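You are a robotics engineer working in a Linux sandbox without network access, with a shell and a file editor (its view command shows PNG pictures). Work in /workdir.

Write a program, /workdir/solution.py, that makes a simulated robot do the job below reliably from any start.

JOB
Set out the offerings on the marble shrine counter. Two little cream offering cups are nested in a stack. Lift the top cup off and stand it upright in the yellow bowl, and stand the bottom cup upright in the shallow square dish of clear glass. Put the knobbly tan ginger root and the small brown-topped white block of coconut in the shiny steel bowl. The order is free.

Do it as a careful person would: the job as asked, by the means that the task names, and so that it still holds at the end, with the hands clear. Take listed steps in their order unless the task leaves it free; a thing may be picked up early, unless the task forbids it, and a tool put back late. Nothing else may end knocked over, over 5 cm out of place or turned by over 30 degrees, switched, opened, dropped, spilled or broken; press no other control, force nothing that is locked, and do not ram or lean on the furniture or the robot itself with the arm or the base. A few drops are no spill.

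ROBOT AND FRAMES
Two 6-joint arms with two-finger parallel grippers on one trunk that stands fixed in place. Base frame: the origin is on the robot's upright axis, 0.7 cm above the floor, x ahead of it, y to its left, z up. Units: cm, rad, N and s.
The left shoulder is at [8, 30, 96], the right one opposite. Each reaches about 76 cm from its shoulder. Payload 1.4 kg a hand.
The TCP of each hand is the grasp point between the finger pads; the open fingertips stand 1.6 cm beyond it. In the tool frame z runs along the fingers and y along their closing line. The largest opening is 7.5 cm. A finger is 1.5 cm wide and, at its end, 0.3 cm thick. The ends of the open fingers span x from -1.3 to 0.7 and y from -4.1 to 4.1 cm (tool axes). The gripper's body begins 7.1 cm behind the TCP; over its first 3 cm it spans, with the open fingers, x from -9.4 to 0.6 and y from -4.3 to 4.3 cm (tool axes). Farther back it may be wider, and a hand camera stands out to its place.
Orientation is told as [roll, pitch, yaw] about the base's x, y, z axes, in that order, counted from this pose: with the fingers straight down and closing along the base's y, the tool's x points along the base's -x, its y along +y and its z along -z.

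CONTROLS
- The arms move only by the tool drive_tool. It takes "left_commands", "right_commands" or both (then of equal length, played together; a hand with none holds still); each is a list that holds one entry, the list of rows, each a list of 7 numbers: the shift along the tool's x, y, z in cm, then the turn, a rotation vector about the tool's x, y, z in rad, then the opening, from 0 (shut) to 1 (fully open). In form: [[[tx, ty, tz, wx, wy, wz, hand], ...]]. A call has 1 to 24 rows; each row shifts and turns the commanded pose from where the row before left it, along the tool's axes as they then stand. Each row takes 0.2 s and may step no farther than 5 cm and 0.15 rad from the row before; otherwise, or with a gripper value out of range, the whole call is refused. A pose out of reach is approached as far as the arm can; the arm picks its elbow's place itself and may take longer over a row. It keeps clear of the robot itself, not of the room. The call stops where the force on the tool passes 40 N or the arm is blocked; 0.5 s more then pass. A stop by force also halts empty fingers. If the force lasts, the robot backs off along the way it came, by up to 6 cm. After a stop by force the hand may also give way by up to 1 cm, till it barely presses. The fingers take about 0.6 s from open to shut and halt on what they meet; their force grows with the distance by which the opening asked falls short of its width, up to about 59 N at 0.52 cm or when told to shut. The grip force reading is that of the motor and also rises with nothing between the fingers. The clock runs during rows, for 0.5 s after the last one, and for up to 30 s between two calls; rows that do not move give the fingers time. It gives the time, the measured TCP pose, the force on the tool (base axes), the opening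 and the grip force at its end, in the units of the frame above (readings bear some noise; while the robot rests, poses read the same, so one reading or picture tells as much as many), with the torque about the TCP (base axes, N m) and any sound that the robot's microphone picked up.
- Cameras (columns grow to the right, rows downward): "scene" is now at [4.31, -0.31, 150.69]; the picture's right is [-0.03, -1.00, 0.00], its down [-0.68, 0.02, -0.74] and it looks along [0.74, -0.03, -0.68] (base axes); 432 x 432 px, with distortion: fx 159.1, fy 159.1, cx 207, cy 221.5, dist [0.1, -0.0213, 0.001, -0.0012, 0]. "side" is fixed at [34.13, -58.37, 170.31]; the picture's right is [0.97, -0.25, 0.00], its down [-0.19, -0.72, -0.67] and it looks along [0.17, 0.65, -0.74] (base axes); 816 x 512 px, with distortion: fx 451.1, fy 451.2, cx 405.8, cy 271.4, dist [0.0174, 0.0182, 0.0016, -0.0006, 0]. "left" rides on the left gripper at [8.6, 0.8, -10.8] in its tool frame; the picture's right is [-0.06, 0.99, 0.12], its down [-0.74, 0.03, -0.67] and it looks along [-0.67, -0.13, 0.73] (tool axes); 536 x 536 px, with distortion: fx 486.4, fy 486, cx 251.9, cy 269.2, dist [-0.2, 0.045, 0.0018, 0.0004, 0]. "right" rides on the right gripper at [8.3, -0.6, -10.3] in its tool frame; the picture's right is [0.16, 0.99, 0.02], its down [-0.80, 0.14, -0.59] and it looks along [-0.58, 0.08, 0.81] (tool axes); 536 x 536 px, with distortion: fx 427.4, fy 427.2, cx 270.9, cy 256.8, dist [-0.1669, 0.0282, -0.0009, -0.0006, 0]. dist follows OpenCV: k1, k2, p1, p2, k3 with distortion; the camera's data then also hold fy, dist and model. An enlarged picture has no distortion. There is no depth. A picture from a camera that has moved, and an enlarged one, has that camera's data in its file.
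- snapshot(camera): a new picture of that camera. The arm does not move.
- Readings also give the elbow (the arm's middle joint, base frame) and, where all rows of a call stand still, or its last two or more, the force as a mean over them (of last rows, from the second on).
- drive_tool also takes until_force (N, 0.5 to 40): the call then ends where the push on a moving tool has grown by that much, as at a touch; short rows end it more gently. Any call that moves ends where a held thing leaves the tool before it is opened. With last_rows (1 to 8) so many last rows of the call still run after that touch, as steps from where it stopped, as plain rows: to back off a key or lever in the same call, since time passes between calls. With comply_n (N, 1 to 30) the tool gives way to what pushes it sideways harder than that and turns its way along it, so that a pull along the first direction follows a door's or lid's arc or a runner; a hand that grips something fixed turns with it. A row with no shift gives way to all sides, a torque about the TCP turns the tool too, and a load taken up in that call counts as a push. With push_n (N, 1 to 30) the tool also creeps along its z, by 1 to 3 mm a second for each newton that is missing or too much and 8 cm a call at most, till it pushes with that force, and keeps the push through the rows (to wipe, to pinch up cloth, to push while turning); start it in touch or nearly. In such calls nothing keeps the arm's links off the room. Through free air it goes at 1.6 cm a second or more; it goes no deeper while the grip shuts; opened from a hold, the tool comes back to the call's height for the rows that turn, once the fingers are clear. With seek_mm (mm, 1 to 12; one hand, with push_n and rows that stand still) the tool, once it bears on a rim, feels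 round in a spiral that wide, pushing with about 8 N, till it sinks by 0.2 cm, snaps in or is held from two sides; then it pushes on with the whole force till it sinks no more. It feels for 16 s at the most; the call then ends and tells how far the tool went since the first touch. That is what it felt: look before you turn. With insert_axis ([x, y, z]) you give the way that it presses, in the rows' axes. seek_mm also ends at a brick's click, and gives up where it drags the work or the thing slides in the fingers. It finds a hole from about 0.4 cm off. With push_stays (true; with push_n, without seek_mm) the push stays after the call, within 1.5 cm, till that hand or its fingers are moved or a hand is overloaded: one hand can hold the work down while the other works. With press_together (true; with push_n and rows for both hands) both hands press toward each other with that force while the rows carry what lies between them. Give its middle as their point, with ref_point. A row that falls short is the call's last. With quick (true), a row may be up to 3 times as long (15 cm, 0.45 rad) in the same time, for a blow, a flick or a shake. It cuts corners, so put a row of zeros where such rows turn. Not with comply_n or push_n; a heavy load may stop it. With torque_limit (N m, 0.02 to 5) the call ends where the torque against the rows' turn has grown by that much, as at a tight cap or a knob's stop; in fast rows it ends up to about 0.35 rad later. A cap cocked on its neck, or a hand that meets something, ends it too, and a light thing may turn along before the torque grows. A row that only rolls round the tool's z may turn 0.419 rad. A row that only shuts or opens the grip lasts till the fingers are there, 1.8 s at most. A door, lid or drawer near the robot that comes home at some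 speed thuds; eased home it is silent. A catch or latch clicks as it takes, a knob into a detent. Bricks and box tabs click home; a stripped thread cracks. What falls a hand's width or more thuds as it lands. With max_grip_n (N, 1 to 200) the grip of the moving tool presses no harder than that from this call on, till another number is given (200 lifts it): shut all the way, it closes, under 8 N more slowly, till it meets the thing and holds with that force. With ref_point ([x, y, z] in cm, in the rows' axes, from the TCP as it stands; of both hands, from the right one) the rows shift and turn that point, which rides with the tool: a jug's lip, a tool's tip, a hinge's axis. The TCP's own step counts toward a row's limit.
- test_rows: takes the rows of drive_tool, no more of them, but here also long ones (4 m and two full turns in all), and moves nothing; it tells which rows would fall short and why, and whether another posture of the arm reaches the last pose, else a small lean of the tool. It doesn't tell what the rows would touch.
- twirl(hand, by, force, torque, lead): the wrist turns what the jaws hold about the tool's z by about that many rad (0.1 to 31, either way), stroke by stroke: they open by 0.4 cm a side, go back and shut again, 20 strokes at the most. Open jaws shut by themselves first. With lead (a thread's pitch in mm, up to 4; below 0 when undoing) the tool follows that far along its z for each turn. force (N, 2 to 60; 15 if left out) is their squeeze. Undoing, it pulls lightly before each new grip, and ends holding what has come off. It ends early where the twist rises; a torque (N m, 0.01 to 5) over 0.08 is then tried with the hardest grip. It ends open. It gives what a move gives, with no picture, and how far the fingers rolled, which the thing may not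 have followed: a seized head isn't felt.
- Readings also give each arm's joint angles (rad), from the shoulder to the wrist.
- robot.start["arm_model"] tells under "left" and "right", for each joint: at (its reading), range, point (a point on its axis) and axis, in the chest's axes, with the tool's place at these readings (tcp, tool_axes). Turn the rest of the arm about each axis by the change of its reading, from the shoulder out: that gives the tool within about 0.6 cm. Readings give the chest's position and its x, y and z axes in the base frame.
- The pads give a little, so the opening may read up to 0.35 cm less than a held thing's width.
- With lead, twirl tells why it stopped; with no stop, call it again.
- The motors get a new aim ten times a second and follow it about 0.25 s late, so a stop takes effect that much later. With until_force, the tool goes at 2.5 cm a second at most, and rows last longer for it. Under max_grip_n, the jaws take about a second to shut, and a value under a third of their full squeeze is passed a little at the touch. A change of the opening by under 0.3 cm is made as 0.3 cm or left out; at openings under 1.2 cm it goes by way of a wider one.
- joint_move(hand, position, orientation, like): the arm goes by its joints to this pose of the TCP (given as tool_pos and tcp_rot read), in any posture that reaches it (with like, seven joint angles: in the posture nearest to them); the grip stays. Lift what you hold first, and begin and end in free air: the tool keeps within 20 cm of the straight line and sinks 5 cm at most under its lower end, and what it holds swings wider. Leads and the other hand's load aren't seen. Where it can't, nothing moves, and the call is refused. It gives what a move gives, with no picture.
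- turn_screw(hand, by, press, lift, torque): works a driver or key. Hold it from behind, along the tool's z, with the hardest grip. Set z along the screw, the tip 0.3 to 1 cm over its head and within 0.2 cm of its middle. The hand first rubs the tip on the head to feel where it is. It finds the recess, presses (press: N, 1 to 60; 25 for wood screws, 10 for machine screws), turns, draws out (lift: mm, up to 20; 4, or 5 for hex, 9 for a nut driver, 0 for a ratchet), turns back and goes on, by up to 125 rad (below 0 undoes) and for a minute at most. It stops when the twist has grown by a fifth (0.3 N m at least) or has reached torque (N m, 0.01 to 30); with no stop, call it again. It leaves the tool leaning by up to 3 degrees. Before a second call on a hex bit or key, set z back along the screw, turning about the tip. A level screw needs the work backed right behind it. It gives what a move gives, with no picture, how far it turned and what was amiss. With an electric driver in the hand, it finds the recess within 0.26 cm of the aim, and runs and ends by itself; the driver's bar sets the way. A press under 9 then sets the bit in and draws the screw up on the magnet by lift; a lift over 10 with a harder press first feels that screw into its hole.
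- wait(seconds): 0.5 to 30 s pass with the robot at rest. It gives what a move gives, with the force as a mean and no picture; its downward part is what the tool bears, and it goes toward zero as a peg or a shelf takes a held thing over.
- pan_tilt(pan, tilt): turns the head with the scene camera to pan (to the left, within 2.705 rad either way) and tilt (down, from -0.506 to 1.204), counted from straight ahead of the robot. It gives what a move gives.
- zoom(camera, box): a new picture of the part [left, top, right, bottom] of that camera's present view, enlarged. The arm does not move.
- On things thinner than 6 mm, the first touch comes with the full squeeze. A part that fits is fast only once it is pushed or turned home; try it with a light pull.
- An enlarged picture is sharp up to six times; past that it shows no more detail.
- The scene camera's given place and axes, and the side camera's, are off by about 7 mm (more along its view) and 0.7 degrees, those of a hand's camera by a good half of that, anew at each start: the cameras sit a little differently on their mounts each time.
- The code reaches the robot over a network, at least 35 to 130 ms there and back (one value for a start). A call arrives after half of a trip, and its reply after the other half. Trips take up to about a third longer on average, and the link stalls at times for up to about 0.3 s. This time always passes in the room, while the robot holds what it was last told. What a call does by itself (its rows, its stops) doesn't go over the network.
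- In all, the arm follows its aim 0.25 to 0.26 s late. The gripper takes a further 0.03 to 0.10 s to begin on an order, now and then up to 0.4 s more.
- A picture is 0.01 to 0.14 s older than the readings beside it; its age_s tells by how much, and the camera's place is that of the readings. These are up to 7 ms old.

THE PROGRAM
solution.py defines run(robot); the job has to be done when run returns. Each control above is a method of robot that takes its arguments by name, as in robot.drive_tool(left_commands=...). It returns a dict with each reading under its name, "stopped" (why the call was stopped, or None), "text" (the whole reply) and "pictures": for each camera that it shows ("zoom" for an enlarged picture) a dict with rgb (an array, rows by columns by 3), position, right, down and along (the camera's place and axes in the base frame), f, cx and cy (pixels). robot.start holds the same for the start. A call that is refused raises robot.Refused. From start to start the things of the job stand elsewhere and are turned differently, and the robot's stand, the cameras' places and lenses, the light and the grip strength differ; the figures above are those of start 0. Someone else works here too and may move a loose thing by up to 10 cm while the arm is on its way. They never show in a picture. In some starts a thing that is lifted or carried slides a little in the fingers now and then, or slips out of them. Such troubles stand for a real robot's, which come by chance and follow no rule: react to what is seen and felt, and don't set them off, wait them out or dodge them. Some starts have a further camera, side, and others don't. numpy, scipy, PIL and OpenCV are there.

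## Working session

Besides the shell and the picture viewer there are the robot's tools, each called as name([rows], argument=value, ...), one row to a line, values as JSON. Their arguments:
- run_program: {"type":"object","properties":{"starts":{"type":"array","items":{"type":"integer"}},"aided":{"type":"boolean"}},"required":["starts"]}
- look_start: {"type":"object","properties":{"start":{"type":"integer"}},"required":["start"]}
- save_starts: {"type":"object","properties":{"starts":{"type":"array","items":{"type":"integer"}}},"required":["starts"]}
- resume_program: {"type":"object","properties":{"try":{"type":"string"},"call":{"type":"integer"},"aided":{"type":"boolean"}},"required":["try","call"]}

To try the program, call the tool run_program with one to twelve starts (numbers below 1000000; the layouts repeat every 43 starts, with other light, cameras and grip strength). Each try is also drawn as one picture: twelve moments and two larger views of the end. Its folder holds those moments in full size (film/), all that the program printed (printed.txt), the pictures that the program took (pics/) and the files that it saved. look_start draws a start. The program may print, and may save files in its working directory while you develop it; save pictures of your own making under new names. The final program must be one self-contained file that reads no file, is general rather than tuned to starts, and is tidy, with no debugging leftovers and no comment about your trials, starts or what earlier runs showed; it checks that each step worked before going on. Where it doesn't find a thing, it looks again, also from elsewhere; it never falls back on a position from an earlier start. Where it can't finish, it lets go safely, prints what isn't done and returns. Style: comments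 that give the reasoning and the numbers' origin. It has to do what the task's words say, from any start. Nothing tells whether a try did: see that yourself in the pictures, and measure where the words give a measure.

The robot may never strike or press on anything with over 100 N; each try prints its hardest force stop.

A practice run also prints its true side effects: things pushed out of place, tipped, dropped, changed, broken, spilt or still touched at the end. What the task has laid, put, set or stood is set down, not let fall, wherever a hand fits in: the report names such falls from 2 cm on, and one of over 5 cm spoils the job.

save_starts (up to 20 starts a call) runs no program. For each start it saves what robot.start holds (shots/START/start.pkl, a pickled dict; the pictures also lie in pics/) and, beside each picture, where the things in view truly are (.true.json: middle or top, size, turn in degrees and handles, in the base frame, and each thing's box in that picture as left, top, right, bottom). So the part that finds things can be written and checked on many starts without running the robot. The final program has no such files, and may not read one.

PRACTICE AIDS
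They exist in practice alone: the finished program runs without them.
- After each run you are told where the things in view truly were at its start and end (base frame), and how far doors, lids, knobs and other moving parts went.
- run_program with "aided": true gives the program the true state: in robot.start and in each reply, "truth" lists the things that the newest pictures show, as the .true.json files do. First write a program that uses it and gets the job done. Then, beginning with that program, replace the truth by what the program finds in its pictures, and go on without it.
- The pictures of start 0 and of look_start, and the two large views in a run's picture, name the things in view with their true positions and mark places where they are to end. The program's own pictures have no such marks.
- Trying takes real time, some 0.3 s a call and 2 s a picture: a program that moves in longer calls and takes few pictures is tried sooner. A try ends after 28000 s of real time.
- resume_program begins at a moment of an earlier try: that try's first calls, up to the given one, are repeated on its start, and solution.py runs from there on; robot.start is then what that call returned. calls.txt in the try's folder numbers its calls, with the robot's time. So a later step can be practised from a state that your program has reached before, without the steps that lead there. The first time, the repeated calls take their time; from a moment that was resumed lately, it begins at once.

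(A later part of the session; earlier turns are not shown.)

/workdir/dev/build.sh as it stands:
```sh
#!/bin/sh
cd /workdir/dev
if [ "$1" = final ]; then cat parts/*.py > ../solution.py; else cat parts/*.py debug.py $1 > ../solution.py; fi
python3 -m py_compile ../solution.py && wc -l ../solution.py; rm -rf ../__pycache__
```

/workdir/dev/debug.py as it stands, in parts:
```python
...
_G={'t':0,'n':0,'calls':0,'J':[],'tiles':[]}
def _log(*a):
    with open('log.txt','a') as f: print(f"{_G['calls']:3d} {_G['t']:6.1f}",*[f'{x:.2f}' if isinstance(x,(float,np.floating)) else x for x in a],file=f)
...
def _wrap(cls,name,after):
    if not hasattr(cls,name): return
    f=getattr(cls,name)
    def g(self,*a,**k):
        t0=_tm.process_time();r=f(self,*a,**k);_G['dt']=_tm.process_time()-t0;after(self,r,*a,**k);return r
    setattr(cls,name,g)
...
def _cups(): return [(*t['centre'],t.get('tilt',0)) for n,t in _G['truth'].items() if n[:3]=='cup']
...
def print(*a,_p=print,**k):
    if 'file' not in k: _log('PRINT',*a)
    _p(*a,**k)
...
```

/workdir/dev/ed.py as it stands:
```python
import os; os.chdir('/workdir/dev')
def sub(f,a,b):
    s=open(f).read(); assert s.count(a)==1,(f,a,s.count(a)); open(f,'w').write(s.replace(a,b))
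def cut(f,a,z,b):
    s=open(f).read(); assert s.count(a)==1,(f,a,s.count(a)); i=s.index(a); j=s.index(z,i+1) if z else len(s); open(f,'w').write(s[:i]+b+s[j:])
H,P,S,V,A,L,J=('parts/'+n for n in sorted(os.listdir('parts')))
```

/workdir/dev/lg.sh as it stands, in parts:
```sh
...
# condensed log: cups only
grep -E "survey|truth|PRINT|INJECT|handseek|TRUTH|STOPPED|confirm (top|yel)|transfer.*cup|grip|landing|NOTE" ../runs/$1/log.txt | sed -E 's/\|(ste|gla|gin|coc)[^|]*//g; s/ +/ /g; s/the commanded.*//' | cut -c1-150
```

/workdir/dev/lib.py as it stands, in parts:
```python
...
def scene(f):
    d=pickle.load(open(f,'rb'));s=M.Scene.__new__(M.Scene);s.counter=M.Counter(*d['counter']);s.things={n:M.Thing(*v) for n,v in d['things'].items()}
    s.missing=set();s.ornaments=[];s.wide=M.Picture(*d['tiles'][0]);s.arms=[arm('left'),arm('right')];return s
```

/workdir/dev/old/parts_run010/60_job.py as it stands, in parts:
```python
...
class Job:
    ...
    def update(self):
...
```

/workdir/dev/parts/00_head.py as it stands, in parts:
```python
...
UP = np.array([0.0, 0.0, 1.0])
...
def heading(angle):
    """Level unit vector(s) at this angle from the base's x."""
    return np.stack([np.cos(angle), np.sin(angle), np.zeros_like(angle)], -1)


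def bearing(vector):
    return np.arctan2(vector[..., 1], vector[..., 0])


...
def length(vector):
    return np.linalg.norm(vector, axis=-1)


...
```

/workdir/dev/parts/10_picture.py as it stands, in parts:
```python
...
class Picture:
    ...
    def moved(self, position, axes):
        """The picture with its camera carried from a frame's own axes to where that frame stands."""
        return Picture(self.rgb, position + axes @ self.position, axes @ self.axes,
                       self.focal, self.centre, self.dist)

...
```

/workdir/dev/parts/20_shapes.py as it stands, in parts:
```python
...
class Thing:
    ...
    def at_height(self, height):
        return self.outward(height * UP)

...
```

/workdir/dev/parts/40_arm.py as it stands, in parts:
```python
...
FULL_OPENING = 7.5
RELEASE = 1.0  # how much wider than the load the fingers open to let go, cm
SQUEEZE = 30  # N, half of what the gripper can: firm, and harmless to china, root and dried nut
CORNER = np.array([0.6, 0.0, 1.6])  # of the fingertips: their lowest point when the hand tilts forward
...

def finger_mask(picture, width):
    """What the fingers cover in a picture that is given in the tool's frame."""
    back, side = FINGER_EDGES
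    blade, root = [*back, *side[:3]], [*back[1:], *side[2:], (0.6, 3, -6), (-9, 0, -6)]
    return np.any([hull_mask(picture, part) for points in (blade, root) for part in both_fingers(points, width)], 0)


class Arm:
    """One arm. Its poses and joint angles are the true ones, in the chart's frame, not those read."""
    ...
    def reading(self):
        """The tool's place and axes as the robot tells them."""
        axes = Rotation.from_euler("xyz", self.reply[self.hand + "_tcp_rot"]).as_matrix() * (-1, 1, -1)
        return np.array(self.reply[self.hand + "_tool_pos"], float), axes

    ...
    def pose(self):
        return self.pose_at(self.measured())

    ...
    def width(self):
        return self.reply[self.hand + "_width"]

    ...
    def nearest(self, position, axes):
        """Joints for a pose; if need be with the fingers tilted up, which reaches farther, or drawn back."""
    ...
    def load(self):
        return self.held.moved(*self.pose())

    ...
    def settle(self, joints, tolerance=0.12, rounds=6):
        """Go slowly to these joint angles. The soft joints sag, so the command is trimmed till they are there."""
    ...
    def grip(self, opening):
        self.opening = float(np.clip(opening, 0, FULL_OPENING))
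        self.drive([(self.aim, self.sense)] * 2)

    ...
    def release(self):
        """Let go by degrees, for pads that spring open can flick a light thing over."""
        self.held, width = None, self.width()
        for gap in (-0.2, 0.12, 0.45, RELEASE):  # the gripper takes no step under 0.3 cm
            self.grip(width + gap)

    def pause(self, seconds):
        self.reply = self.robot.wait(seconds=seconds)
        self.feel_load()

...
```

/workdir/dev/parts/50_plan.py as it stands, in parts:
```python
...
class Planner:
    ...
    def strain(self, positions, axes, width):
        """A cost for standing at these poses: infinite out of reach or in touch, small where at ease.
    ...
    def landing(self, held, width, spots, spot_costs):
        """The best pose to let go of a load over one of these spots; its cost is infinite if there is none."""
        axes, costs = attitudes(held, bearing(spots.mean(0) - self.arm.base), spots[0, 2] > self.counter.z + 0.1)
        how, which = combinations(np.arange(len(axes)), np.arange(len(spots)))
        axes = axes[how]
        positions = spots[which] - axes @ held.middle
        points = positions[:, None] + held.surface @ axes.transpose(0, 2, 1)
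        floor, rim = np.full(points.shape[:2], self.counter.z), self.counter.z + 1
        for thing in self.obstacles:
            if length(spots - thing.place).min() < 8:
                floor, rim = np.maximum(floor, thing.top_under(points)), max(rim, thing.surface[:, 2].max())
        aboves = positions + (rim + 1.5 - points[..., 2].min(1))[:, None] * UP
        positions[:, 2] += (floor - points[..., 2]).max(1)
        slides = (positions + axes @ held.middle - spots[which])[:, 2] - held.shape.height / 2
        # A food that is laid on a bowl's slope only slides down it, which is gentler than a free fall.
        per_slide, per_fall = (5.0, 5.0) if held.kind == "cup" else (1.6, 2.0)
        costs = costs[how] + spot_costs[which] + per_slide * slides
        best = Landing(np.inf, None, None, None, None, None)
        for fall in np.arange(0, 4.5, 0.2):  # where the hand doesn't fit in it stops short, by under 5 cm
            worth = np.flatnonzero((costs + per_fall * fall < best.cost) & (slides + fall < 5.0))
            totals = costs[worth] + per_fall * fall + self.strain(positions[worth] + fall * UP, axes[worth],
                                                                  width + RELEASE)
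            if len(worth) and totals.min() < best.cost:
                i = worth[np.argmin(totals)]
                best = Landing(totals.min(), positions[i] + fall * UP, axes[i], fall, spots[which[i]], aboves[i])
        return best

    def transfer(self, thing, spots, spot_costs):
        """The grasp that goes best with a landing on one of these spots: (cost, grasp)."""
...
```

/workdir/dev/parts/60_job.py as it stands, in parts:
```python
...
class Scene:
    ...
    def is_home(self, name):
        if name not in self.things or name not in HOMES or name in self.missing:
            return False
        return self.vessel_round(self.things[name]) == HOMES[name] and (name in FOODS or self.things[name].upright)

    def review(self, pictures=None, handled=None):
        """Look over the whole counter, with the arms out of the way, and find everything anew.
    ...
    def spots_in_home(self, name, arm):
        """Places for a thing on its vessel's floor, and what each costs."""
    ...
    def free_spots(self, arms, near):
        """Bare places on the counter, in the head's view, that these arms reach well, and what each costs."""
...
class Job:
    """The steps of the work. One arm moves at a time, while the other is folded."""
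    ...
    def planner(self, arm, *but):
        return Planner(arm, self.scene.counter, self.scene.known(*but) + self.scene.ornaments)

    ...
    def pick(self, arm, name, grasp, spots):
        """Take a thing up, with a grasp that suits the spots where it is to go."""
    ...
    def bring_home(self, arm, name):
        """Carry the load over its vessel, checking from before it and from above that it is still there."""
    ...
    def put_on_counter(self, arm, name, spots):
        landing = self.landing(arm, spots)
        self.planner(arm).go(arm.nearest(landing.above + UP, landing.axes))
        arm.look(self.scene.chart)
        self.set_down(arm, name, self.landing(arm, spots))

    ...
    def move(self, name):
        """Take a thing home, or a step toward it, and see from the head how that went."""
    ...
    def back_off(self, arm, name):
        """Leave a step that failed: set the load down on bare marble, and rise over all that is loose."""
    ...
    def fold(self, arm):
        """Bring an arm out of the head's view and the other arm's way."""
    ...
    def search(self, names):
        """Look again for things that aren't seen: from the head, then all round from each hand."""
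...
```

run_program(starts=[156,102,116,97,17,19], aided=true)

```text
start 156: the program ran to its end; ended at 1141 s after 995 calls; force stops 0; side effects: offering cup was let fall 4 cm into its place; picture: runs/051_start156/film.png
truly, at the start (base frame, cm): offering cup middle [38.9, 11.1, 98.8], turned -180.0 degrees; yellow dish middle [41.1, -5.5, 98.8], turned 60.0 degrees; offering cup middle [38.9, 11.1, 97.6], turned -180.0 degrees; glass ashtray middle [37.1, -22.7, 97.0], turned 167.0 degrees; fresh ginger root middle [49.1, 54.7, 96.9], turned -67.0 degrees; weighing bowl middle [52.3, 16.2, 98.6], turned -90.0 degrees; dried coconut piece middle [49.0, 41.5, 96.6], turned 33.0 degrees; offering vase middle [41.9, -60.9, 104.7], turned 127.0 degrees; pagoda ornament middle [58.2, 49.3, 107.4], turned -180.0 degrees; pagoda ornament middle [56.6, -38.0, 114.8], turned 139.0 degrees; incense bowl middle [42.6, 67.3, 100.3], turned -176.0 degrees; pagoda ornament middle [59.1, -70.7, 119.5], turned -180.0 degrees; pagoda ornament middle [56.7, -16.7, 110.9], turned -150.0 degrees
truly, at the end (base frame, cm): offering cup middle [40.9, -5.4, 98.0], turned 166.0 degrees; yellow dish middle [41.1, -5.5, 98.8], turned 60.0 degrees; offering cup middle [37.2, 29.9, 97.6], turned -36.0 degrees; glass ashtray middle [37.1, -22.7, 97.0], turned 167.0 degrees; fresh ginger root middle [49.1, 54.7, 96.9], turned -67.0 degrees; weighing bowl middle [52.3, 16.2, 98.6], turned -90.0 degrees; dried coconut piece middle [50.3, 41.8, 96.6], turned 12.0 degrees; pagoda ornament middle [58.2, 49.3, 107.4], turned -180.0 degrees; incense bowl middle [42.6, 67.3, 100.3], turned -176.0 degrees; pagoda ornament middle [56.7, -16.7, 110.9], turned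 -150.0 degrees

start 102: the program ran to its end; ended at 1158 s after 1046 calls; force stops 0; side effects: yellow dish was pushed out of place; picture: runs/051_start102/film.png
truly, at the start (base frame, cm): offering cup middle [59.3, -8.9, 97.0], turned 177.0 degrees; yellow dish middle [59.3, -21.7, 97.1], turned -94.0 degrees; offering cup middle [59.3, -8.9, 95.8], turned 177.0 degrees; glass ashtray middle [55.6, -41.8, 95.3], turned 64.0 degrees; fresh ginger root middle [56.6, 16.1, 95.1], turned 82.0 degrees; weighing bowl middle [75.8, 10.7, 96.8], turned -40.0 degrees; dried coconut piece middle [63.5, 36.1, 94.8], turned 144.0 degrees; incense bowl middle [68.0, 48.5, 98.5], turned 170.0 degrees; pagoda ornament middle [72.9, -32.2, 109.4], turned 179.0 degrees; pagoda ornament middle [78.5, 32.3, 106.4], turned 131.0 degrees
truly, at the end (base frame, cm): offering cup middle [55.0, -29.5, 96.2], turned 118.0 degrees; yellow dish middle [55.0, -29.7, 97.1], turned -138.0 degrees; offering cup middle [54.3, -57.0, 95.8], turned 116.0 degrees; glass ashtray middle [55.6, -41.8, 95.3], turned 64.0 degrees; fresh ginger root middle [56.6, 16.1, 95.1], turned 82.0 degrees; weighing bowl middle [75.8, 10.7, 96.8], turned -40.0 degrees; dried coconut piece middle [63.5, 36.1, 94.8], turned 144.0 degrees; pagoda ornament middle [75.4, -61.8, 114.9], turned 157.0 degrees; offering vase middle [59.1, -81.0, 103.1], turned -137.0 degrees; pagoda ornament middle [72.9, -32.2, 109.4], turned 179.0 degrees; pagoda ornament middle [74.3, -91.8, 117.9], turned 177.0 degrees

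start 116: the program ran to its end; ended at 1070 s after 884 calls; force stops 0; side effects: offering cup tipped; offering cup was dropped, not set down; offering cup was let fall 7 cm into its place; picture: runs/051_start116/film.png
truly, at the start (base frame, cm): offering cup middle [56.6, -9.3, 97.2], turned 175.0 degrees; yellow dish middle [54.1, -28.7, 97.2], turned -20.0 degrees; offering cup middle [56.6, -9.3, 96.0], turned 175.0 degrees; glass ashtray middle [54.0, -42.9, 95.4], turned 84.0 degrees; fresh ginger root middle [53.7, 20.0, 95.3], turned -174.0 degrees; weighing bowl middle [71.2, 5.0, 97.0], turned -85.0 degrees; dried coconut piece middle [63.5, 25.0, 95.0], turned 2.0 degrees; incense bowl middle [65.5, 47.9, 98.7], turned 146.0 degrees; pagoda ornament middle [77.2, 30.4, 105.7], turned -178.0 degrees; pagoda ornament middle [68.2, -32.4, 108.4], turned -155.0 degrees
truly, at the end (base frame, cm): offering cup middle [54.5, -28.7, 96.4], turned 140.0 degrees; yellow dish middle [54.0, -28.8, 97.2], turned -18.0 degrees; offering cup middle [56.7, -22.4, 96.0], turned 152.0 degrees; glass ashtray middle [54.0, -42.9, 95.4], turned 84.0 degrees; fresh ginger root middle [53.7, 20.0, 95.3], turned -174.0 degrees; weighing bowl middle [71.2, 5.0, 97.0], turned -85.0 degrees; dried coconut piece middle [63.5, 25.0, 95.0], turned 2.0 degrees

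start 97: the program ran to its end; ended at 1154 s after 918 calls; force stops 0; side effects: offering cup tipped; weighing bowl was pushed out of place; offering cup is still touched; offering cup was dropped, not set down; offering cup was let fall 14 cm into its place; picture: runs/051_start97/film.png
truly, at the start (base frame, cm): offering cup middle [62.1, 1.3, 98.3], turned 176.0 degrees; yellow dish middle [73.9, -6.5, 98.4], turned -37.0 degrees; offering cup middle [62.1, 1.3, 97.1], turned 176.0 degrees; glass ashtray middle [63.5, -27.3, 96.6], turned -23.0 degrees; fresh ginger root middle [66.7, 35.8, 96.4], turned 118.0 degrees; weighing bowl middle [68.9, 14.9, 98.1], turned 90.0 degrees; dried coconut piece middle [61.2, 43.9, 96.1], turned 61.0 degrees; pagoda ornament middle [75.0, -47.0, 114.1], turned -141.0 degrees; incense bowl middle [70.9, 56.4, 99.9], turned -154.0 degrees; pagoda ornament middle [80.7, -23.2, 110.7], turned -174.0 degrees; pagoda ornament middle [82.4, 35.9, 106.9], turned -161.0 degrees
truly, at the end (base frame, cm): offering cup middle [73.6, -6.8, 97.5], turned 164.0 degrees; yellow dish middle [73.9, -6.6, 98.4], turned -38.0 degrees; offering cup middle [14.2, 10.3, 87.4], turned -146.0 degrees; glass ashtray middle [63.5, -27.3, 96.6], turned -23.0 degrees; fresh ginger root middle [66.7, 35.9, 96.4], turned 120.0 degrees; weighing bowl middle [72.3, 20.9, 98.1], turned 38.0 degrees; dried coconut piece middle [61.2, 43.9, 96.1], turned 61.0 degrees
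Moving the bottom cup: the bottom cup is no longer where it was.

start 17: the program ran to its end; ended at 269 s after 131 calls; force stops 0; side effects: offering cup tipped; offering cup was let fall 5 cm into its place; picture: runs/051_start17/film.png
truly, at the start (base frame, cm): offering cup middle [53.5, -3.2, 98.6], turned 177.0 degrees; yellow dish middle [50.3, -15.1, 98.7], turned 7.0 degrees; offering cup middle [53.5, -3.2, 97.4], turned 177.0 degrees; glass ashtray middle [54.3, -32.3, 96.9], turned 111.0 degrees; fresh ginger root middle [59.7, 31.0, 96.7], turned -143.0 degrees; weighing bowl middle [68.5, 15.6, 98.4], turned 170.0 degrees; dried coconut piece middle [51.8, 35.3, 96.4], turned 138.0 degrees; incense bowl middle [60.3, 54.4, 100.2], turned 175.0 degrees; pagoda ornament middle [71.6, 32.2, 108.5], turned 155.0 degrees; pagoda ornament middle [72.6, -30.2, 110.8], turned -177.0 degrees
truly, at the end (base frame, cm): offering cup middle [50.3, -15.3, 97.8], turned 165.0 degrees; yellow dish middle [50.3, -15.0, 98.7], turned 7.0 degrees; offering cup middle [51.5, -12.2, 101.1], turned 176.0 degrees; glass ashtray middle [54.3, -32.3, 96.9], turned 111.0 degrees; fresh ginger root middle [59.7, 31.0, 96.7], turned -143.0 degrees; weighing bowl middle [68.5, 15.6, 98.4], turned 170.0 degrees; dried coconut piece middle [51.8, 35.3, 96.4], turned 138.0 degrees
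Moving the bottom cup: the bottom cup is no longer where it was.
Moving the bottom cup: the bottom cup is no longer where it was.

start 19: the program ran to its end; ended at 519 s after 380 calls; force stops 0; side effects: offering cup tipped; picture: runs/051_start19/film.png
truly, at the start (base frame, cm): offering cup middle [56.5, -1.1, 98.2], turned -174.0 degrees; yellow dish middle [65.2, -13.2, 98.3], turned -169.0 degrees; offering cup middle [56.5, -1.1, 97.0], turned -174.0 degrees; glass ashtray middle [64.6, -35.9, 96.5], turned 11.0 degrees; fresh ginger root middle [57.1, 42.1, 96.3], turned 168.0 degrees; weighing bowl middle [68.8, 16.5, 98.0], turned 10.0 degrees; dried coconut piece middle [55.4, 25.4, 96.0], turned -60.0 degrees; incense bowl middle [54.0, 57.1, 99.8], turned -169.0 degrees; pagoda ornament middle [76.6, -26.3, 110.1], turned 134.0 degrees; pagoda ornament middle [68.3, 36.5, 107.7], turned 178.0 degrees; pagoda ornament middle [77.1, -47.1, 115.9], turned 144.0 degrees
truly, at the end (base frame, cm): offering cup middle [65.4, -13.4, 97.4], turned 173.0 degrees; yellow dish middle [65.1, -13.3, 98.3], turned -168.0 degrees; offering cup middle [52.7, -22.2, 97.0], turned 50.0 degrees; glass ashtray middle [64.6, -35.9, 96.5], turned 11.0 degrees; fresh ginger root middle [57.1, 42.1, 96.3], turned 168.0 degrees; weighing bowl middle [68.8, 16.5, 98.0], turned 10.0 degrees; dried coconut piece middle [55.4, 25.4, 96.0], turned -60.0 degrees
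Moving the bottom cup: the bottom cup is no longer where it was.
Moving the bottom cup: the bottom cup is no longer where it was.
Moving the bottom cup: the bottom cup is no longer where it was.
Moving the bottom cup: the bottom cup is no longer where it was.
```

```bash
cd /workdir/runs; cat > ../dev/rs.py <<'E'
import sys,glob,re,numpy as np
for f in sorted(glob.glob(f'/workdir/runs/{sys.argv[1]}*/log.txt')):
    o={};row=''
    for l in open(f):
        if 'STOPPED' in l: row=re.search(r'row (\d+)',l).group(1)
        if 'RESULT' in l:
            w=l.split();m=re.search(r'slide \[(.*?)\]',l)
            o.setdefault(w[3],[]).append(f"{-float(m.group(1).split()[2]):.1f}".replace('0.','.') if m else 'OUT'+row if 'slipped' in l else 'x')
    print(f[14:26],l[:80].strip())
    for k in sorted(o): print('  ',k,' '.join(o[k]))
E
python3 ../dev/rs.py 051
```

```text
051_start102 1046 1157.5 end cpu 99.53 rss 402
   0.85 .0 -.0 -.0 -.0 -.1 -.1 .2 .2 .0 -.0 .1
   1.70 .1 -.4 -.1 .1 -.5 .0 -.0 -.3 .5 .1 -.4
   2.90 -.2 -.0 .6 .1 -.1 -.1 -.0 -.1 .1 -.0
051_start116 884 1069.9 end cpu 158.60 rss 487
   0.85 .3 .1 -.1 -.0 -.0 .2 .1 -.0
   1.70 OUT6 -.1 -.2 .1 .1 .1 .0 -.2 OUT8
   2.90 -.1 -.1 -.2 -.1 -.2 -.1 -.1 .0
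051_start156 995 1141.3 end cpu 151.18 rss 423
   0.85 -.1 .1 OUT9 OUT7 -.1 .0 -.1 .0 -.1 OUT6
   1.70 OUT5 -.1 -.1 -.1 -.1 .1 .1 .0 -.1 -.2
   2.90 -.1 -.1 -.1 -.0 -.2 -.1 -.2 .1 -.0 -.0
051_start17/ 131  268.4 end cpu 111.85 rss 468
   1.70 OUT8
051_start19/ 380  518.2 end cpu 105.07 rss 433
   0.85 OUT6 -.1 OUT5
   1.70 -.0 x -.0
   2.90 -.1 .0 -.1
051_start97/ 918 1154.3 end cpu 204.19 rss 474
   0.85 .1 -.0 -.0 -.3 .1 -.1 OUT6 .2
   1.70 -.2 .1 .1 -.0 OUT7 .1 -.1 OUT6
   2.90 -.1 -.1 .2 .3 -.1 .0 .4 -.1
```

```bash
cd /workdir/dev; cat > x9.py <<'E'

# development only: the width read with the cup's rim at various places of the fingers
HAND='right'
def _run(robot):
    a=Arm(robot,HAND);a.opening=a.width();p0,R0=a.pose();h=heading(bearing(R0[:,2]))
    for fwd in (-0.8,0,0.8,1.6,2.4):
      for d in (-0.9,-0.5,-0.1,0.3,0.6,0.9,1.2,1.5):
        a.settle(a.nearest(p0-d*UP+fwd*h,R0),0.15,2);a.grip(0);w=a.width()
        r=robot.snapshot(camera=HAND);p,R=a.reading()
        c=[t for t in r.get('truth',[]) if t['name']=='offering cup' and length(t['centre']-p)<8][0]
        _log('MAP',fwd,d,(np.array(c['centre'])+1.8*UP-p)@R+(-1,.3,-.22),w,c.get('tilt'),c['centre'])
        a.release()
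E
sh build.sh x9.py; grep -E "TRUTH|STOPPED|PRINT|RESULT .* the" ../runs/051_start97/log.txt ../runs/051_start102/log.txt | cut -c8-170
```

```text
1826 ../solution.py
/051_start97/log.txt: 73  112.4 TRUTH moved steel [68.9, 14.9, 98.1] [71.9, 20.7, 98.1]
/051_start97/log.txt:500  553.1 STOPPED stopped in row 7 (left hand): the held thing left the tool; the commanded pose is now the measured one
/051_start97/log.txt:500  553.1 RESULT 1.70 the load slipped out of the left hand
/051_start97/log.txt:675  758.1 STOPPED stopped in row 6 (left hand): the held thing left the tool; the commanded pose is now the measured one
/051_start97/log.txt:675  758.1 RESULT 0.85 the load slipped out of the left hand
/051_start97/log.txt:832  951.5 STOPPED stopped in row 6 (left hand): the held thing left the tool; the commanded pose is now the measured one
/051_start97/log.txt:832  951.5 RESULT 1.70 the load slipped out of the left hand
/051_start97/log.txt:844  974.9 TRUTH moved steel [72.0, 20.7, 98.2] [72.3, 20.9, 98.2]
/051_start97/log.txt:892 1078.3 PRINT Moving the bottom cup: the bottom cup is no longer where it was.
/051_start102/log.txt: 74  110.7 TRUTH moved yellow [59.3, -21.7, 97.1] [55.0, -29.7, 97.1]
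```

resume_program(try="042_start97", call=66, aided=true)

```text
start 97: the program crashed; ended at 313 s after 212 calls; force stops 0; side effects: none; picture: runs/052_start97/film.png
truly, at the start (base frame, cm): offering cup middle [62.1, 1.3, 98.3], turned 176.0 degrees; yellow dish middle [73.9, -6.5, 98.4], turned -37.0 degrees; offering cup middle [62.1, 1.3, 97.1], turned 176.0 degrees; glass ashtray middle [63.5, -27.3, 96.6], turned -23.0 degrees; fresh ginger root middle [66.7, 35.8, 96.4], turned 118.0 degrees; weighing bowl middle [68.9, 14.9, 98.1], turned 90.0 degrees; dried coconut piece middle [61.2, 43.9, 96.1], turned 61.0 degrees; pagoda ornament middle [75.0, -47.0, 114.1], turned -141.0 degrees; incense bowl middle [70.9, 56.4, 99.9], turned -154.0 degrees; pagoda ornament middle [80.7, -23.2, 110.7], turned -174.0 degrees; pagoda ornament middle [82.4, 35.9, 106.9], turned -161.0 degrees
truly, at the end (base frame, cm): offering cup middle [74.3, -6.6, 97.5], turned 164.0 degrees; yellow dish middle [73.8, -6.5, 98.4], turned -36.0 degrees; offering cup middle [60.1, 0.6, 97.1], turned 173.0 degrees; glass ashtray middle [63.5, -27.3, 96.6], turned -23.0 degrees; fresh ginger root middle [66.7, 35.8, 96.4], turned 118.0 degrees; weighing bowl middle [68.9, 14.9, 98.1], turned 90.0 degrees; dried coconut piece middle [61.2, 43.9, 96.1], turned 61.0 degrees; pagoda ornament middle [80.7, -23.2, 110.7], turned -174.0 degrees; pagoda ornament middle [82.4, 35.9, 106.9], turned -161.0 degrees
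Traceback (most recent call last):
  File "solution.py", line 1812, in run
    try: _run(_Spy(robot))
         ~~~~^^^^^^^^^^^^^
  File "solution.py", line 1826, in _run
    a.release()
    ~~~~~~~~~^^
  File "solution.py", line 1019, in release
    self.grip(width + gap)
    ~~~~~~~~~^^^^^^^^^^^^^
  File "solution.py", line 1741, in g
    t0=_tm.process_time();r=f(self,*a,**k);_G['dt']=_tm.process_time()-t0;after(self,r,*a,**k);return r
                            ~^^^^^^^^^^^^^
  File "solution.py", line 991, in grip
    self.drive([(self.aim, self.sense)] * 2)
    ~~~~~~~~~~^^^^^^^^^^^^^^^^^^^^^^^^^^^^^^
  File "solution.py", line 1741, in g
    t0=_tm.process_time();r=f(self,*a,**k);_G['dt']=_tm.process_time()-t0;after(self,r,*a,**k);return r
                            ~^^^^^^^^^^^^^
  File "solution.py", line 953, in drive
    raise Setback(f"the {self.hand} arm was stopped")
<run_path>.Setback: the right arm was stopped
```

```bash
cd /workdir/dev; grep MAP ../runs/052_start97/log.txt | cut -c16-
```

```text
-0.80 -0.90 [-0.48 -0.06  1.56] 4.47 1 [61.9, 1.4, 97.2]
-0.80 -0.50 [-0.47 -0.01  1.38] 4.47 0 [61.8, 1.4, 97.1]
-0.80 -0.10 [-0.75 -0.06  0.97] 4.47 1 [61.9, 1.5, 97.1]
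-0.80 0.30 [-1.44 -0.07  0.94] 4.44 0 [61.9, 1.5, 97.2]
-0.80 0.60 [-1.66 -0.03  0.6 ] 4.44 0 [61.9, 1.5, 97.1]
-0.80 0.90 [-1.88 -0.07  0.35] 4.35 0 [61.9, 1.5, 97.1]
-0.80 1.20 [-2.16 -0.01  0.34] 4.41 0 [62.0, 1.6, 97.1]
-0.80 1.50 [-2.57  0.    0.1 ] 4.38 0 [62.0, 1.5, 97.1]
0 -0.90 [0.09 0.09 0.9 ] 4.47 0 [62.2, 1.7, 97.1]
0 -0.50 [-0.49 -0.01  0.86] 4.47 0 [62.2, 1.7, 97.1]
0 -0.10 [-0.61  0.05  0.67] 4.47 0 [62.1, 1.7, 97.1]
0 0.30 [-1.12 -0.04  0.37] 4.44 1 [62.1, 1.7, 97.1]
0 0.60 [-1.36 -0.    0.23] 4.44 0 [62.1, 1.7, 97.1]
0 0.90 [-1.56  0.04  0.07] 4.38 0 [62.1, 1.7, 97.1]
0 1.20 [-1.71  0.05  0.02] 4.38 0 [62.1, 1.7, 97.1]
0 1.50 [-2.12  0.05 -0.23] 4.38 0 [62.1, 1.7, 97.1]
0.80 -0.90 [0.31 0.06 0.35] 4.44 0 [62.1, 1.7, 97.1]
0.80 -0.50 [-0.14  0.05  0.04] 4.47 0 [62.1, 1.7, 97.1]
0.80 -0.10 [-0.37  0.04  0.03] 4.47 0 [62.1, 1.7, 97.1]
0.80 0.30 [-0.59 -0.01 -0.17] 4.44 0 [62.3, 1.8, 97.1]
0.80 0.60 [-0.79  0.02 -0.28] 4.44 0 [62.2, 1.8, 97.1]
0.80 0.90 [-1.11  0.1  -0.46] 4.41 0 [62.2, 1.8, 97.1]
0.80 1.20 [-1.25  0.05 -0.7 ] 4.41 1 [62.2, 1.7, 97.1]
0.80 1.50 [-1.76  0.03 -0.9 ] 4.38 1 [62.1, 1.7, 97.3]
1.60 -0.90 [ 1.86  0.11 -1.12] 0.00 0 [61.3, 1.3, 97.1]
1.60 -0.50 [ 1.53  0.11 -2.3 ] 0.00 10 [60.4, 0.8, 97.3]
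```

```bash
cd /workdir/runs; for s in 156 116 97 102; do echo $s; grep RESULT 051_start$s/log.txt | sed -E 's/ +/ /g' | cut -d' ' -f2- | sed 's/.*RESULT//; s/slide//' | cut -c1-110 | python3 -c "
import sys,re
for l in sys.stdin:
    if 'the' in l: print('  ',l.split()[0],'OUT');continue
    cups=eval(l[l.index('[('):]);c=max(cups,key=lambda c:c[2]);print('  ',l[:l.index('[(')],c)
"; done
```

```text
156
    0.85  [ 0.05 -0.07 0.14] 0.69  (38.7, 11.4, 101.8, 1)
   1.70 OUT
    2.90  [0.14 0.02 0.07] 0.67  (36.9, 32.2, 101.7, 1)
    0.85  [ 0.01 -0.04 -0.07] 0.79  (44.9, 27.3, 101.4, 1)
    1.70  [-0.05 -0.04 0.07] 0.78  (44.7, 27.2, 101.1, 1)
    2.90  [-0.02 0.06 0.13] 0.66  (44.8, 27.4, 101.5, 2)
   0.85 OUT
    1.70  [0.17 0.02 0.14] 0.64  (37.3, 30.0, 101.6, 1)
    2.90  [0.15 0.03 0.05] 0.73  (42.3, 22.7, 101.8, 2)
   0.85 OUT
    1.70  [-0.04 -0.11 0.12] 0.50  (42.7, 32.7, 101.3, 2)
    2.90  [ 0. -0.01 0.02] 0.67  (36.7, 37.3, 101.6, 0)
    0.85  [ 0.08 -0.03 0.08] 0.64  (36.8, 37.5, 101.6, 0)
    1.70  [-0.08 -0.03 0.13] 0.63  (36.8, 37.6, 101.5, 1)
    2.90  [-0.06 -0.05 0.24] 0.66  (36.8, 37.3, 101.7, 1)
    0.85  [-0.05 0.01 -0.03] 0.62  (36.7, 37.2, 101.6, 1)
    1.70  [ 0.04 0.02 -0.13] 0.62  (36.8, 37.3, 102.1, 0)
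    2.90  [-0.09 -0.01 0.08] 0.61  (36.9, 37.4, 101.6, 0)
    0.85  [-0.04 -0.04 0.11] 0.60  (37.1, 37.4, 101.7, 1)
    1.70  [ 0.11 0.01 -0.1 ] 0.63  (36.7, 37.6, 101.7, 1)
    2.90  [0.03 0.03 0.19] 0.60  (36.5, 37.4, 101.6, 1)
    0.85  [ 0.08 0.02 -0.01] 0.65  (36.6, 37.6, 101.7, 0)
    1.70  [ 0.04 0.01 -0.04] 0.66  (36.3, 37.5, 101.7, 1)
    2.90  [ 0.15 0.03 -0.05] 0.62  (36.6, 37.1, 101.6, 0)
    0.85  [0. 0.01 0.12] 0.66  (37.0, 37.7, 101.6, 0)
    1.70  [-0. -0. 0.11] 0.64  (37.1, 37.3, 101.5, 1)
    2.90  [-0.06 -0.02 0.04] 0.66  (36.8, 37.7, 101.6, 1)
   0.85 OUT
    1.70  [0.06 0.03 0.17] 0.59  (36.9, 37.6, 101.6, 1)
    2.90  [ 0.1 -0.04 0.01] 0.75  (37.0, 29.8, 102.2, 6)
116
   1.70 OUT
    2.90  [-0. 0. 0.08] 0.66  (53.4, -15.6, 99.5, 1)
    0.85  [ 0.07 0.05 -0.28] 0.76  (54.9, -5.5, 100.8, 0)
    1.70  [0.09 0.01 0.09] 0.69  (54.5, -5.2, 99.7, 1)
    2.90  [0.11 0.04 0.11] 0.67  (54.8, -5.7, 99.7, 1)
    0.85  [ 0.09 -0.02 -0.07] 0.70  (54.4, -5.6, 99.9, 1)
    1.70  [0.14 0.2 0.23] 0.57  (54.2, -5.7, 100.1, 4)
    2.90  [0.12 0.05 0.19] 0.67  (54.4, -5.6, 100.3, 3)
    0.85  [0.1 0.02 0.07] 0.72  (54.4, -5.3, 100.3, 0)
    1.70  [ 0.06 -0.06 -0.05] 0.66  (54.8, -5.5, 100.0, 3)
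    2.90  [0.14 0.1 0.13] 0.73  (54.2, -5.4, 100.4, 5)
    0.85  [ 0.08 -0.01 0. ] 0.78  (54.8, -5.4, 100.4, 0)
    1.70  [ 0.11 -0.04 -0.07] 0.65  (54.6, -5.6, 100.4, 3)
    2.90  [-0.06 -0.03 0.16] 0.69  (54.6, -5.6, 100.1, 1)
    0.85  [ 0.18 -0.01 0.02] 0.72  (55.0, -5.1, 99.7, 2)
    1.70  [ 0.06 0.04 -0.06] 0.81  (54.5, -5.5, 100.4, 0)
    2.90  [0.11 0.02 0.09] 0.68  (54.8, -5.5, 99.5, 1)
    0.85  [ 0.11 0.02 -0.16] 0.72  (54.5, -5.5, 100.2, 1)
    1.70  [ 0.08 0.21 -0.03] 0.52  (54.6, -5.6, 99.8, 4)
    2.90  [0.12 0.02 0.14] 0.63  (54.6, -5.8, 99.9, 4)
    0.85  [ 0.08 0.01 -0.11] 0.68  (54.3, -5.5, 100.4, 1)
    1.70  [-0. -0. 0.19] 0.76  (54.6, -5.5, 100.0, 1)
    2.90  [-0.03 -0.08 -0.04] 0.71  (54.8, -5.5, 100.1, 0)
    0.85  [0.04 0.02 0.04] 0.71  (54.6, -5.5, 100.3, 0)
   1.70 OUT
97
    2.90  [ 0.01 -0.13 0.14] 0.81  (62.2, 1.8, 102.0, 1)
    0.85  [-0. 0.04 -0.07] 0.85  (61.9, 25.8, 101.4, 1)
    1.70  [ 0.14 -0.03 0.18] 0.80  (61.5, 25.8, 100.7, 1)
    2.90  [-0.02 -0.08 0.05] 0.81  (61.3, 25.8, 101.1, 0)
    0.85  [ 0.18 -0.16 0.02] 0.80  (61.6, 26.2, 101.9, 1)
    1.70  [ 0.05 -0.12 -0.09] 0.66  (61.6, 25.6, 101.5, 3)
    2.90  [-0.03 0.03 -0.22] 0.48  (61.6, 25.8, 100.4, 4)
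    0.85  [0.07 0. 0.01] 0.87  (62.3, 25.5, 101.8, 2)
    1.70  [ 0.12 -0.03 -0.09] 0.82  (61.4, 25.8, 101.4, 0)
    2.90  [-0.04 0.16 -0.33] 0.76  (61.6, 26.0, 101.4, 1)
    0.85  [ 0.13 -0.04 0.26] 0.83  (61.6, 25.8, 100.4, 1)
    1.70  [-0.04 0.04 0. ] 0.86  (61.7, 25.5, 101.6, 1)
    2.90  [ 0.14 -0.01 0.09] 0.82  (61.5, 25.8, 101.0, 1)
    0.85  [ 0.01 -0.05 -0.1 ] 0.81  (61.5, 25.8, 100.7, 1)
   1.70 OUT
    2.90  [-0.03 0. -0.01] 0.80  (60.6, 26.0, 101.2, 1)
    0.85  [ 0.16 -0.03 0.13] 0.65  (60.8, 15.6, 101.8, 0)
    1.70  [ 0.04 0.05 -0.1 ] 0.78  (60.4, 15.3, 101.8, 1)
    2.90  [-0.1 0.04 -0.38] 0.60  (60.6, 15.2, 101.1, 3)
   0.85 OUT
    1.70  [ 0.09 -0.01 0.12] 0.88  (61.9, 25.7, 101.6, 8)
    2.90  [-0. 0. 0.06] 0.73  (61.3, 16.0, 100.9, 7)
    0.85  [ 0.2 -0.05 -0.21] 0.77  (61.3, 15.0, 101.2, 1)
   1.70 OUT
102
    0.85  [ 0.06 0.06 -0.03] 0.72  (59.0, -9.0, 99.5, 1)
    1.70  [-0.1 0.11 -0.08] 0.67  (54.1, -56.9, 100.2, 0)
    2.90  [-0.02 0.02 0.25] 0.69  (54.1, -56.6, 100.3, 1)
    0.85  [ 0.05 -0.01 0.04] 0.69  (54.3, -56.6, 100.1, 0)
    1.70  [ 0.25 -0.03 0.4 ] 0.64  (53.7, -56.7, 99.9, 1)
    2.90  [-0.19 0.11 0.03] 0.69  (54.0, -56.8, 99.8, 4)
    0.85  [0.01 0.1 0.01] 0.68  (53.7, -57.0, 100.5, 1)
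    1.70  [ 0.1 -0.02 0.08] 0.71  (53.9, -57.1, 99.9, 1)
    2.90  [-0.05 0.06 -0.56] 0.67  (54.5, -56.6, 99.7, 0)
    0.85  [0. 0.12 0. ] 0.71  (53.8, -57.1, 99.7, 1)
    1.70  [-0.12 0.12 -0.15] 0.67  (54.1, -56.9, 100.6, 1)
    2.90  [-0.06 -0.03 -0.06] 0.53  (53.9, -56.7, 99.3, 1)
    0.85  [0.11 0.01 0.06] 0.69  (54.4, -57.0, 100.8, 1)
    1.70  [ 0.15 -0.09 0.45] 0.54  (54.0, -56.7, 99.3, 7)
    2.90  [ 0.12 -0.08 0.08] 0.66  (54.0, -57.0, 100.1, 1)
    0.85  [-0.02 0.05 0.1 ] 0.73  (54.0, -56.3, 100.2, 0)
    1.70  [-0.09 -0.03 -0.02] 0.53  (54.3, -56.7, 99.8, 3)
    2.90  [ 0.05 -0.03 0.13] 0.71  (54.0, -56.8, 100.0, 5)
    0.85  [ 0.03 0.07 -0.19] 0.68  (54.4, -56.9, 100.4, 1)
    1.70  [-0.01 -0.08 0.01] 0.51  (54.1, -56.3, 100.0, 4)
    2.90  [0.14 0.03 0. ] 0.63  (54.0, -56.6, 100.1, 2)
    0.85  [ 0.13 -0. -0.16] 0.72  (53.9, -57.2, 100.4, 0)
    1.70  [ 0.08 -0.03 0.29] 0.76  (53.7, -56.8, 99.7, 1)
    2.90  [-0.03 -0.16 0.1 ] 0.55  (54.3, -56.8, 100.1, 4)
    0.85  [ 0.01 0.07 -0.03] 0.70  (54.3, -56.8, 99.9, 1)
    1.70  [-0.05 -0.14 -0.47] 0.47  (54.4, -56.8, 99.7, 4)
    2.90  [ 0.08 -0.05 -0.12] 0.51  (54.4, -56.8, 99.7, 5)
    0.85  [ 0.17 -0.02 0.03] 0.69  (53.9, -56.8, 100.4, 0)
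    1.70  [ 0.03 0.07 -0.05] 0.65  (53.8, -56.9, 100.9, 1)
    2.90  [0.06 0.02 0.01] 0.58  (54.0, -57.2, 100.1, 2)
    0.85  [-0.04 0.05 -0.05] 0.67  (54.3, -56.8, 100.3, 1)
    1.70  [ 0.02 -0.11 0.39] 0.52  (53.9, -56.6, 99.6, 5)
```

```bash
cd /workdir/runs; awk '$1>=830' 051_start97/log.txt | grep -v settle | cut -c1-190 | sed 's/|ste[^|]*//; s/|gla[^|]*//; s/|gin[^|]*//; s/|coc[^|]*//; s/|yel[^|]*//' | head -70; grep " survey z" 051_start97/log.txt | cut -c1-40
```

```text
830  946.6   look l reg [-0.81  0.28 -0.5 ] [-2.09 -0.21 -1.43]
830  946.6   confirm bottom cup 0.65 [ 0.02 -0.01 -0.01]
831  949.0   grip 0.00 -> 4.47 25.60
832  951.5 STOPPED stopped in row 6 (left hand): the held thing left the tool; the commanded pose is now the measured one
832  951.5 RESULT 1.70 the load slipped out of the left hand
839  957.9 survey |top 73.0,-6.8 1.43H |bot 64.0,15.1 1.42 L75/-16 8.5s
839  957.9   truth |cup0 73.6,-6.8 y164 t0 |cup1 65.4,14.7 y-95 t76 
839  957.9 transfer left cup reach 58 36.12 grasp 4.38 yaw -7 tilt 51 4.00 0.1s
839  957.9 transfer right cup reach 71 none 0.0s
841  971.9   look l reg [-0.9   0.07 -0.5 ] [-2.1  -0.38 -1.29]
841  971.9   confirm bottom cup 0.64 [-0.1   0.01  0.06]
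842  971.9   glance |top 73.0,-6.8 1.43H |bot 63.9,15.1 0.64 L75/-16 0.3s
842  971.9 transfer left cup reach 58 30.53 grasp 4.64 yaw -6 tilt 46 4.00 0.1s
844  974.9 TRUTH moved steel [72.0, 20.7, 98.2] [72.3, 20.9, 98.2]
844  974.9   look l reg [-0.82  0.28 -0.53] [-2.26 -0.07 -1.39]
844  974.9   confirm bottom cup 0.61 [-0.06  0.01  0.07]
846  976.6   look l reg [-0.81  0.16 -0.65] [-2.05 -0.32 -1.23]
846  976.6   confirm bottom cup 0.61 [0.04 0.01 0.04]
847  978.7   grip 0.00 -> 3.60 26.50
849  980.5   look l reg [-0.75  0.08 -0.61] [-1.86 -0.46 -1.23] held [-0.63  0.13  1.56] lean 73 0.66
849  980.5   landing 25.81 yaw -3 tilt 93 fall 0.00 total 0.43 0.0s
851  984.3   look l NOREG [-0.75  0.08 -0.61] [-1.86 -0.46 -1.23] held [-0.69  0.11  1.61] lean 27 0.68
851  984.3   landing 25.97 yaw -3 tilt 93 fall 0.00 total 0.43 0.0s
860  991.3   touch [ 0.   -0.05 -0.19] [(73.6, -6.8, 97.5, 0), (61.5, 25.5, 97.5, 26)]
861  992.3   grip 3.37 -> 3.60 17.90
862  993.8   grip 3.69 -> 4.12 28.40
863  995.3   grip 4.02 -> 4.15 8.40
864  996.3   grip 4.57 -> 4.55 0.10
871 1002.8 survey |top 73.0,-6.8 1.43H |bot MISSING 8.8s
871 1002.8   truth |cup0 73.6,-6.8 y164 t0 |cup1 15.5,7.5 y-122 t13 
876 1002.8 survey |top 73.0,-6.8 1.43H |bot MISSING 8.5s
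876 1002.8   truth |cup0 73.6,-6.8 y164 t0 |cup1 15.6,7.3 y-121 t8 
877 1024.6 NOTE heard thud
878 1024.6   look l reg [-1.    0.3  -0.29] [-2.57 -0.61 -1.77]
878 1024.6   handseek bottom cup False [61.92 25.43 94.68] 0.68
880 1032.3   look l reg [-1.06  0.25 -0.47] [-2.54 -0.44 -1.8 ]
880 1032.3   handseek bottom cup False [61.92 25.43 94.68] 0.68
882 1039.8   look l reg [-0.74 -0.01 -0.34] [-1.94 -0.43 -1.7 ]
882 1039.8   handseek bottom cup False [61.92 25.43 94.68] 0.68
886 1054.2   look r reg [ 0.37 -0.18 -0.72] [1.53 0.27 0.84]
886 1054.2   handseek bottom cup False [61.92 25.43 94.68] 0.68
888 1062.6   look r reg [ 0.25 -0.24 -0.83] [1.13 0.28 0.92]
888 1062.6   handseek bottom cup True [ 61.42 -29.69  96.9 ] 1.25
889 1071.7 transfer left cup reach 79 none 0.0s
889 1071.7 transfer right cup reach 53 2.29 grasp 1.41 yaw -13 tilt 63 4.70 0.2s
892 1078.3   look r reg [ 0.33  0.2  -0.66] [1.21 0.08 0.34]
892 1078.3   confirm bottom cup 0.14 [-0.19  1.2  -0.12]
892 1078.3 PRINT Moving the bottom cup: the bottom cup is no longer where it was.
900 1085.8 survey |top 73.0,-6.8 1.43H |bot MISSING 9.1s
900 1085.8   truth |cup0 73.6,-6.8 y164 t0 |cup1 14.2,10.3 y-146 t75 
905 1085.8 survey |top 73.0,-6.8 1.43H |bot MISSING 8.7s
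905 1085.8   truth |cup0 73.6,-6.8 y164 t0 |cup1 14.2,10.3 y-146 t75 
907 1107.9   look l reg [-0.79  0.39 -0.45] [-2.51 -0.88 -1.65]
907 1107.9   handseek bottom cup False [ 61.42 -29.69  96.9 ] 1.25
909 1114.9   look l reg [-1.11  0.26 -0.4 ] [-2.51 -0.47 -1.69]
909 1114.9   handseek bottom cup False [ 61.42 -29.69  96.9 ] 1.25
911 1122.2   look l reg [-0.85  0.06 -0.38] [-2.08 -0.47 -1.69]
911 1122.2   handseek bottom cup False [ 61.42 -29.69  96.9 ] 1.25
915 1136.6   look r reg [ 0.47 -0.21 -0.72] [1.6  0.31 0.76]
915 1136.6   handseek bottom cup False [ 61.42 -29.69  96.9 ] 1.25
917 1144.9   look r reg [ 0.24 -0.2  -0.81] [1.18 0.27 0.94]
917 1144.9   handseek bottom cup True [ 61.3  -28.21  97.27] 1.12
918 1154.3 end cpu 204.19 rss 474
  8   10.7 survey z 94.7 54-90 |yel 73.9
```

```bash
cd /workdir/dev; cat > /tmp/e.py <<'E'
from ed import *
sub(A,'''RELEASE = 1.0  # how much wider than the load the fingers open to let go, cm
''','''CUP_WIDTH = 4.7  # across its rim
''')
sub(A,'''def finger_mask(''','''def opening_to_release(load, width):
    """A centimetre wider than the load; a cup that is held by its waist must get its rim through too."""
    return max(width, CUP_WIDTH if load.kind == "cup" else 0) + 1.0


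def finger_mask(''')
cut(A,'''        self.held, width = None, self.width()
''','    def pause(','''        width, opening = self.width(), opening_to_release(self.held, self.width())
        self.held = None
        # The gripper takes no step under 0.3 cm.
        for step in (width - 0.2, width + 0.12, *np.arange(width + 0.45, opening - 0.5, 0.5), opening):
            self.grip(step)

''')
sub(L,'''            totals = costs[worth] + per_fall * fall + self.strain(positions[worth] + fall * UP, axes[worth],
                                                                  width + RELEASE)''','''            totals = costs[worth] + per_fall * fall + self.strain(positions[worth] + fall * UP, axes[worth],
                                                                  opening_to_release(held, width))''')
s=open(L).read().replace('4.7,','CUP_WIDTH,');open(L,'w').write(s)
E
PYTHONPATH=. python3 /tmp/e.py; grep -n "CUP_WIDTH\|RELEASE" parts/*; cat > x10.py <<'E'

# development only: how well do pinches of different depth hold a cup that is carried about?
_grips=grips;_D=[None]
def grips(thing):
    if _D[0] and thing.kind=='cup' and thing.upright: return [(thing.at_height(3.6),_D[0],None,4.7,0.)]
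    return _grips(thing)
def _work(self):
    rng=np.random.default_rng();scene=self.scene;N='bottom cup';T0=_tm.time()
    self.move('top cup');arm=None;bad=0
    while _tm.time()-T0<2400 and bad<4 and N in scene.things:
        _D[0]=None
        try:
            if N in scene.missing: bad+=1;self.search({N});continue
            if not scene.things[N].upright: bad+=1;self.move(N);continue
        except Setback as e: _log('give up',e);break
        if arm is None: arm=min(self.arms,key=lambda a:length(a.base-scene.things['glass'].place))
        home=scene.is_home(N)
        spots=scene.free_spots([arm],scene.counter.middle) if home else scene.spots_in_home(N,arm)
        _D[0]=float(rng.choice([2.3,2.9]))
        grasp=self.planner(arm,N).transfer(scene.things[N],*spots)[1]
        if not grasp: bad+=1;continue
        bad=0
        try:
            self.pick(arm,N,grasp,spots);h0=grasp.held;R=arm.pose()[1];_G['h']=h0
            self.put_on_counter(arm,N,spots) if home else self.bring_home(arm,N)
            _log('RESULT',_D[0],'slide',R@(_G['h'].middle-h0.middle),_G['h'].score,_cups())
        except Setback as e:
            _log('RESULT',_D[0],e)
            if N in scene.missing: scene.things[N]=scene.things[N].moved(arm.pose()[0]-scene.things[N].middle)
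            self.back_off(arm,N);self.fold(arm);scene.review(handled=N);arm=None
_wrap(Arm,'follow_load',lambda s,r,*a:_G.update(h=s.held))
Job.work=_work
E
sh build.sh x10.py
```

```text
parts/40_arm.py:13:CUP_WIDTH = 4.7  # across its rim
parts/40_arm.py:37:    return max(width, CUP_WIDTH if load.kind == "cup" else 0) + 1.0
parts/50_plan.py:13:        return [(thing.at_height(4.8), 0.85, None, CUP_WIDTH, 0.0)]
parts/50_plan.py:20:        return [(thing.at_height(3.6), depth, None, CUP_WIDTH, 1.7 - depth) for depth in (1.7, 1.25, 0.85)]
parts/50_plan.py:37:        for height, width, play, cost in ((3.6, CUP_WIDTH, 1.8, 0.0), (3.6, CUP_WIDTH, 1.0, 2.0), (1.4, 4.0, 1.4, 3.0)):
1853 ../solution.py
```

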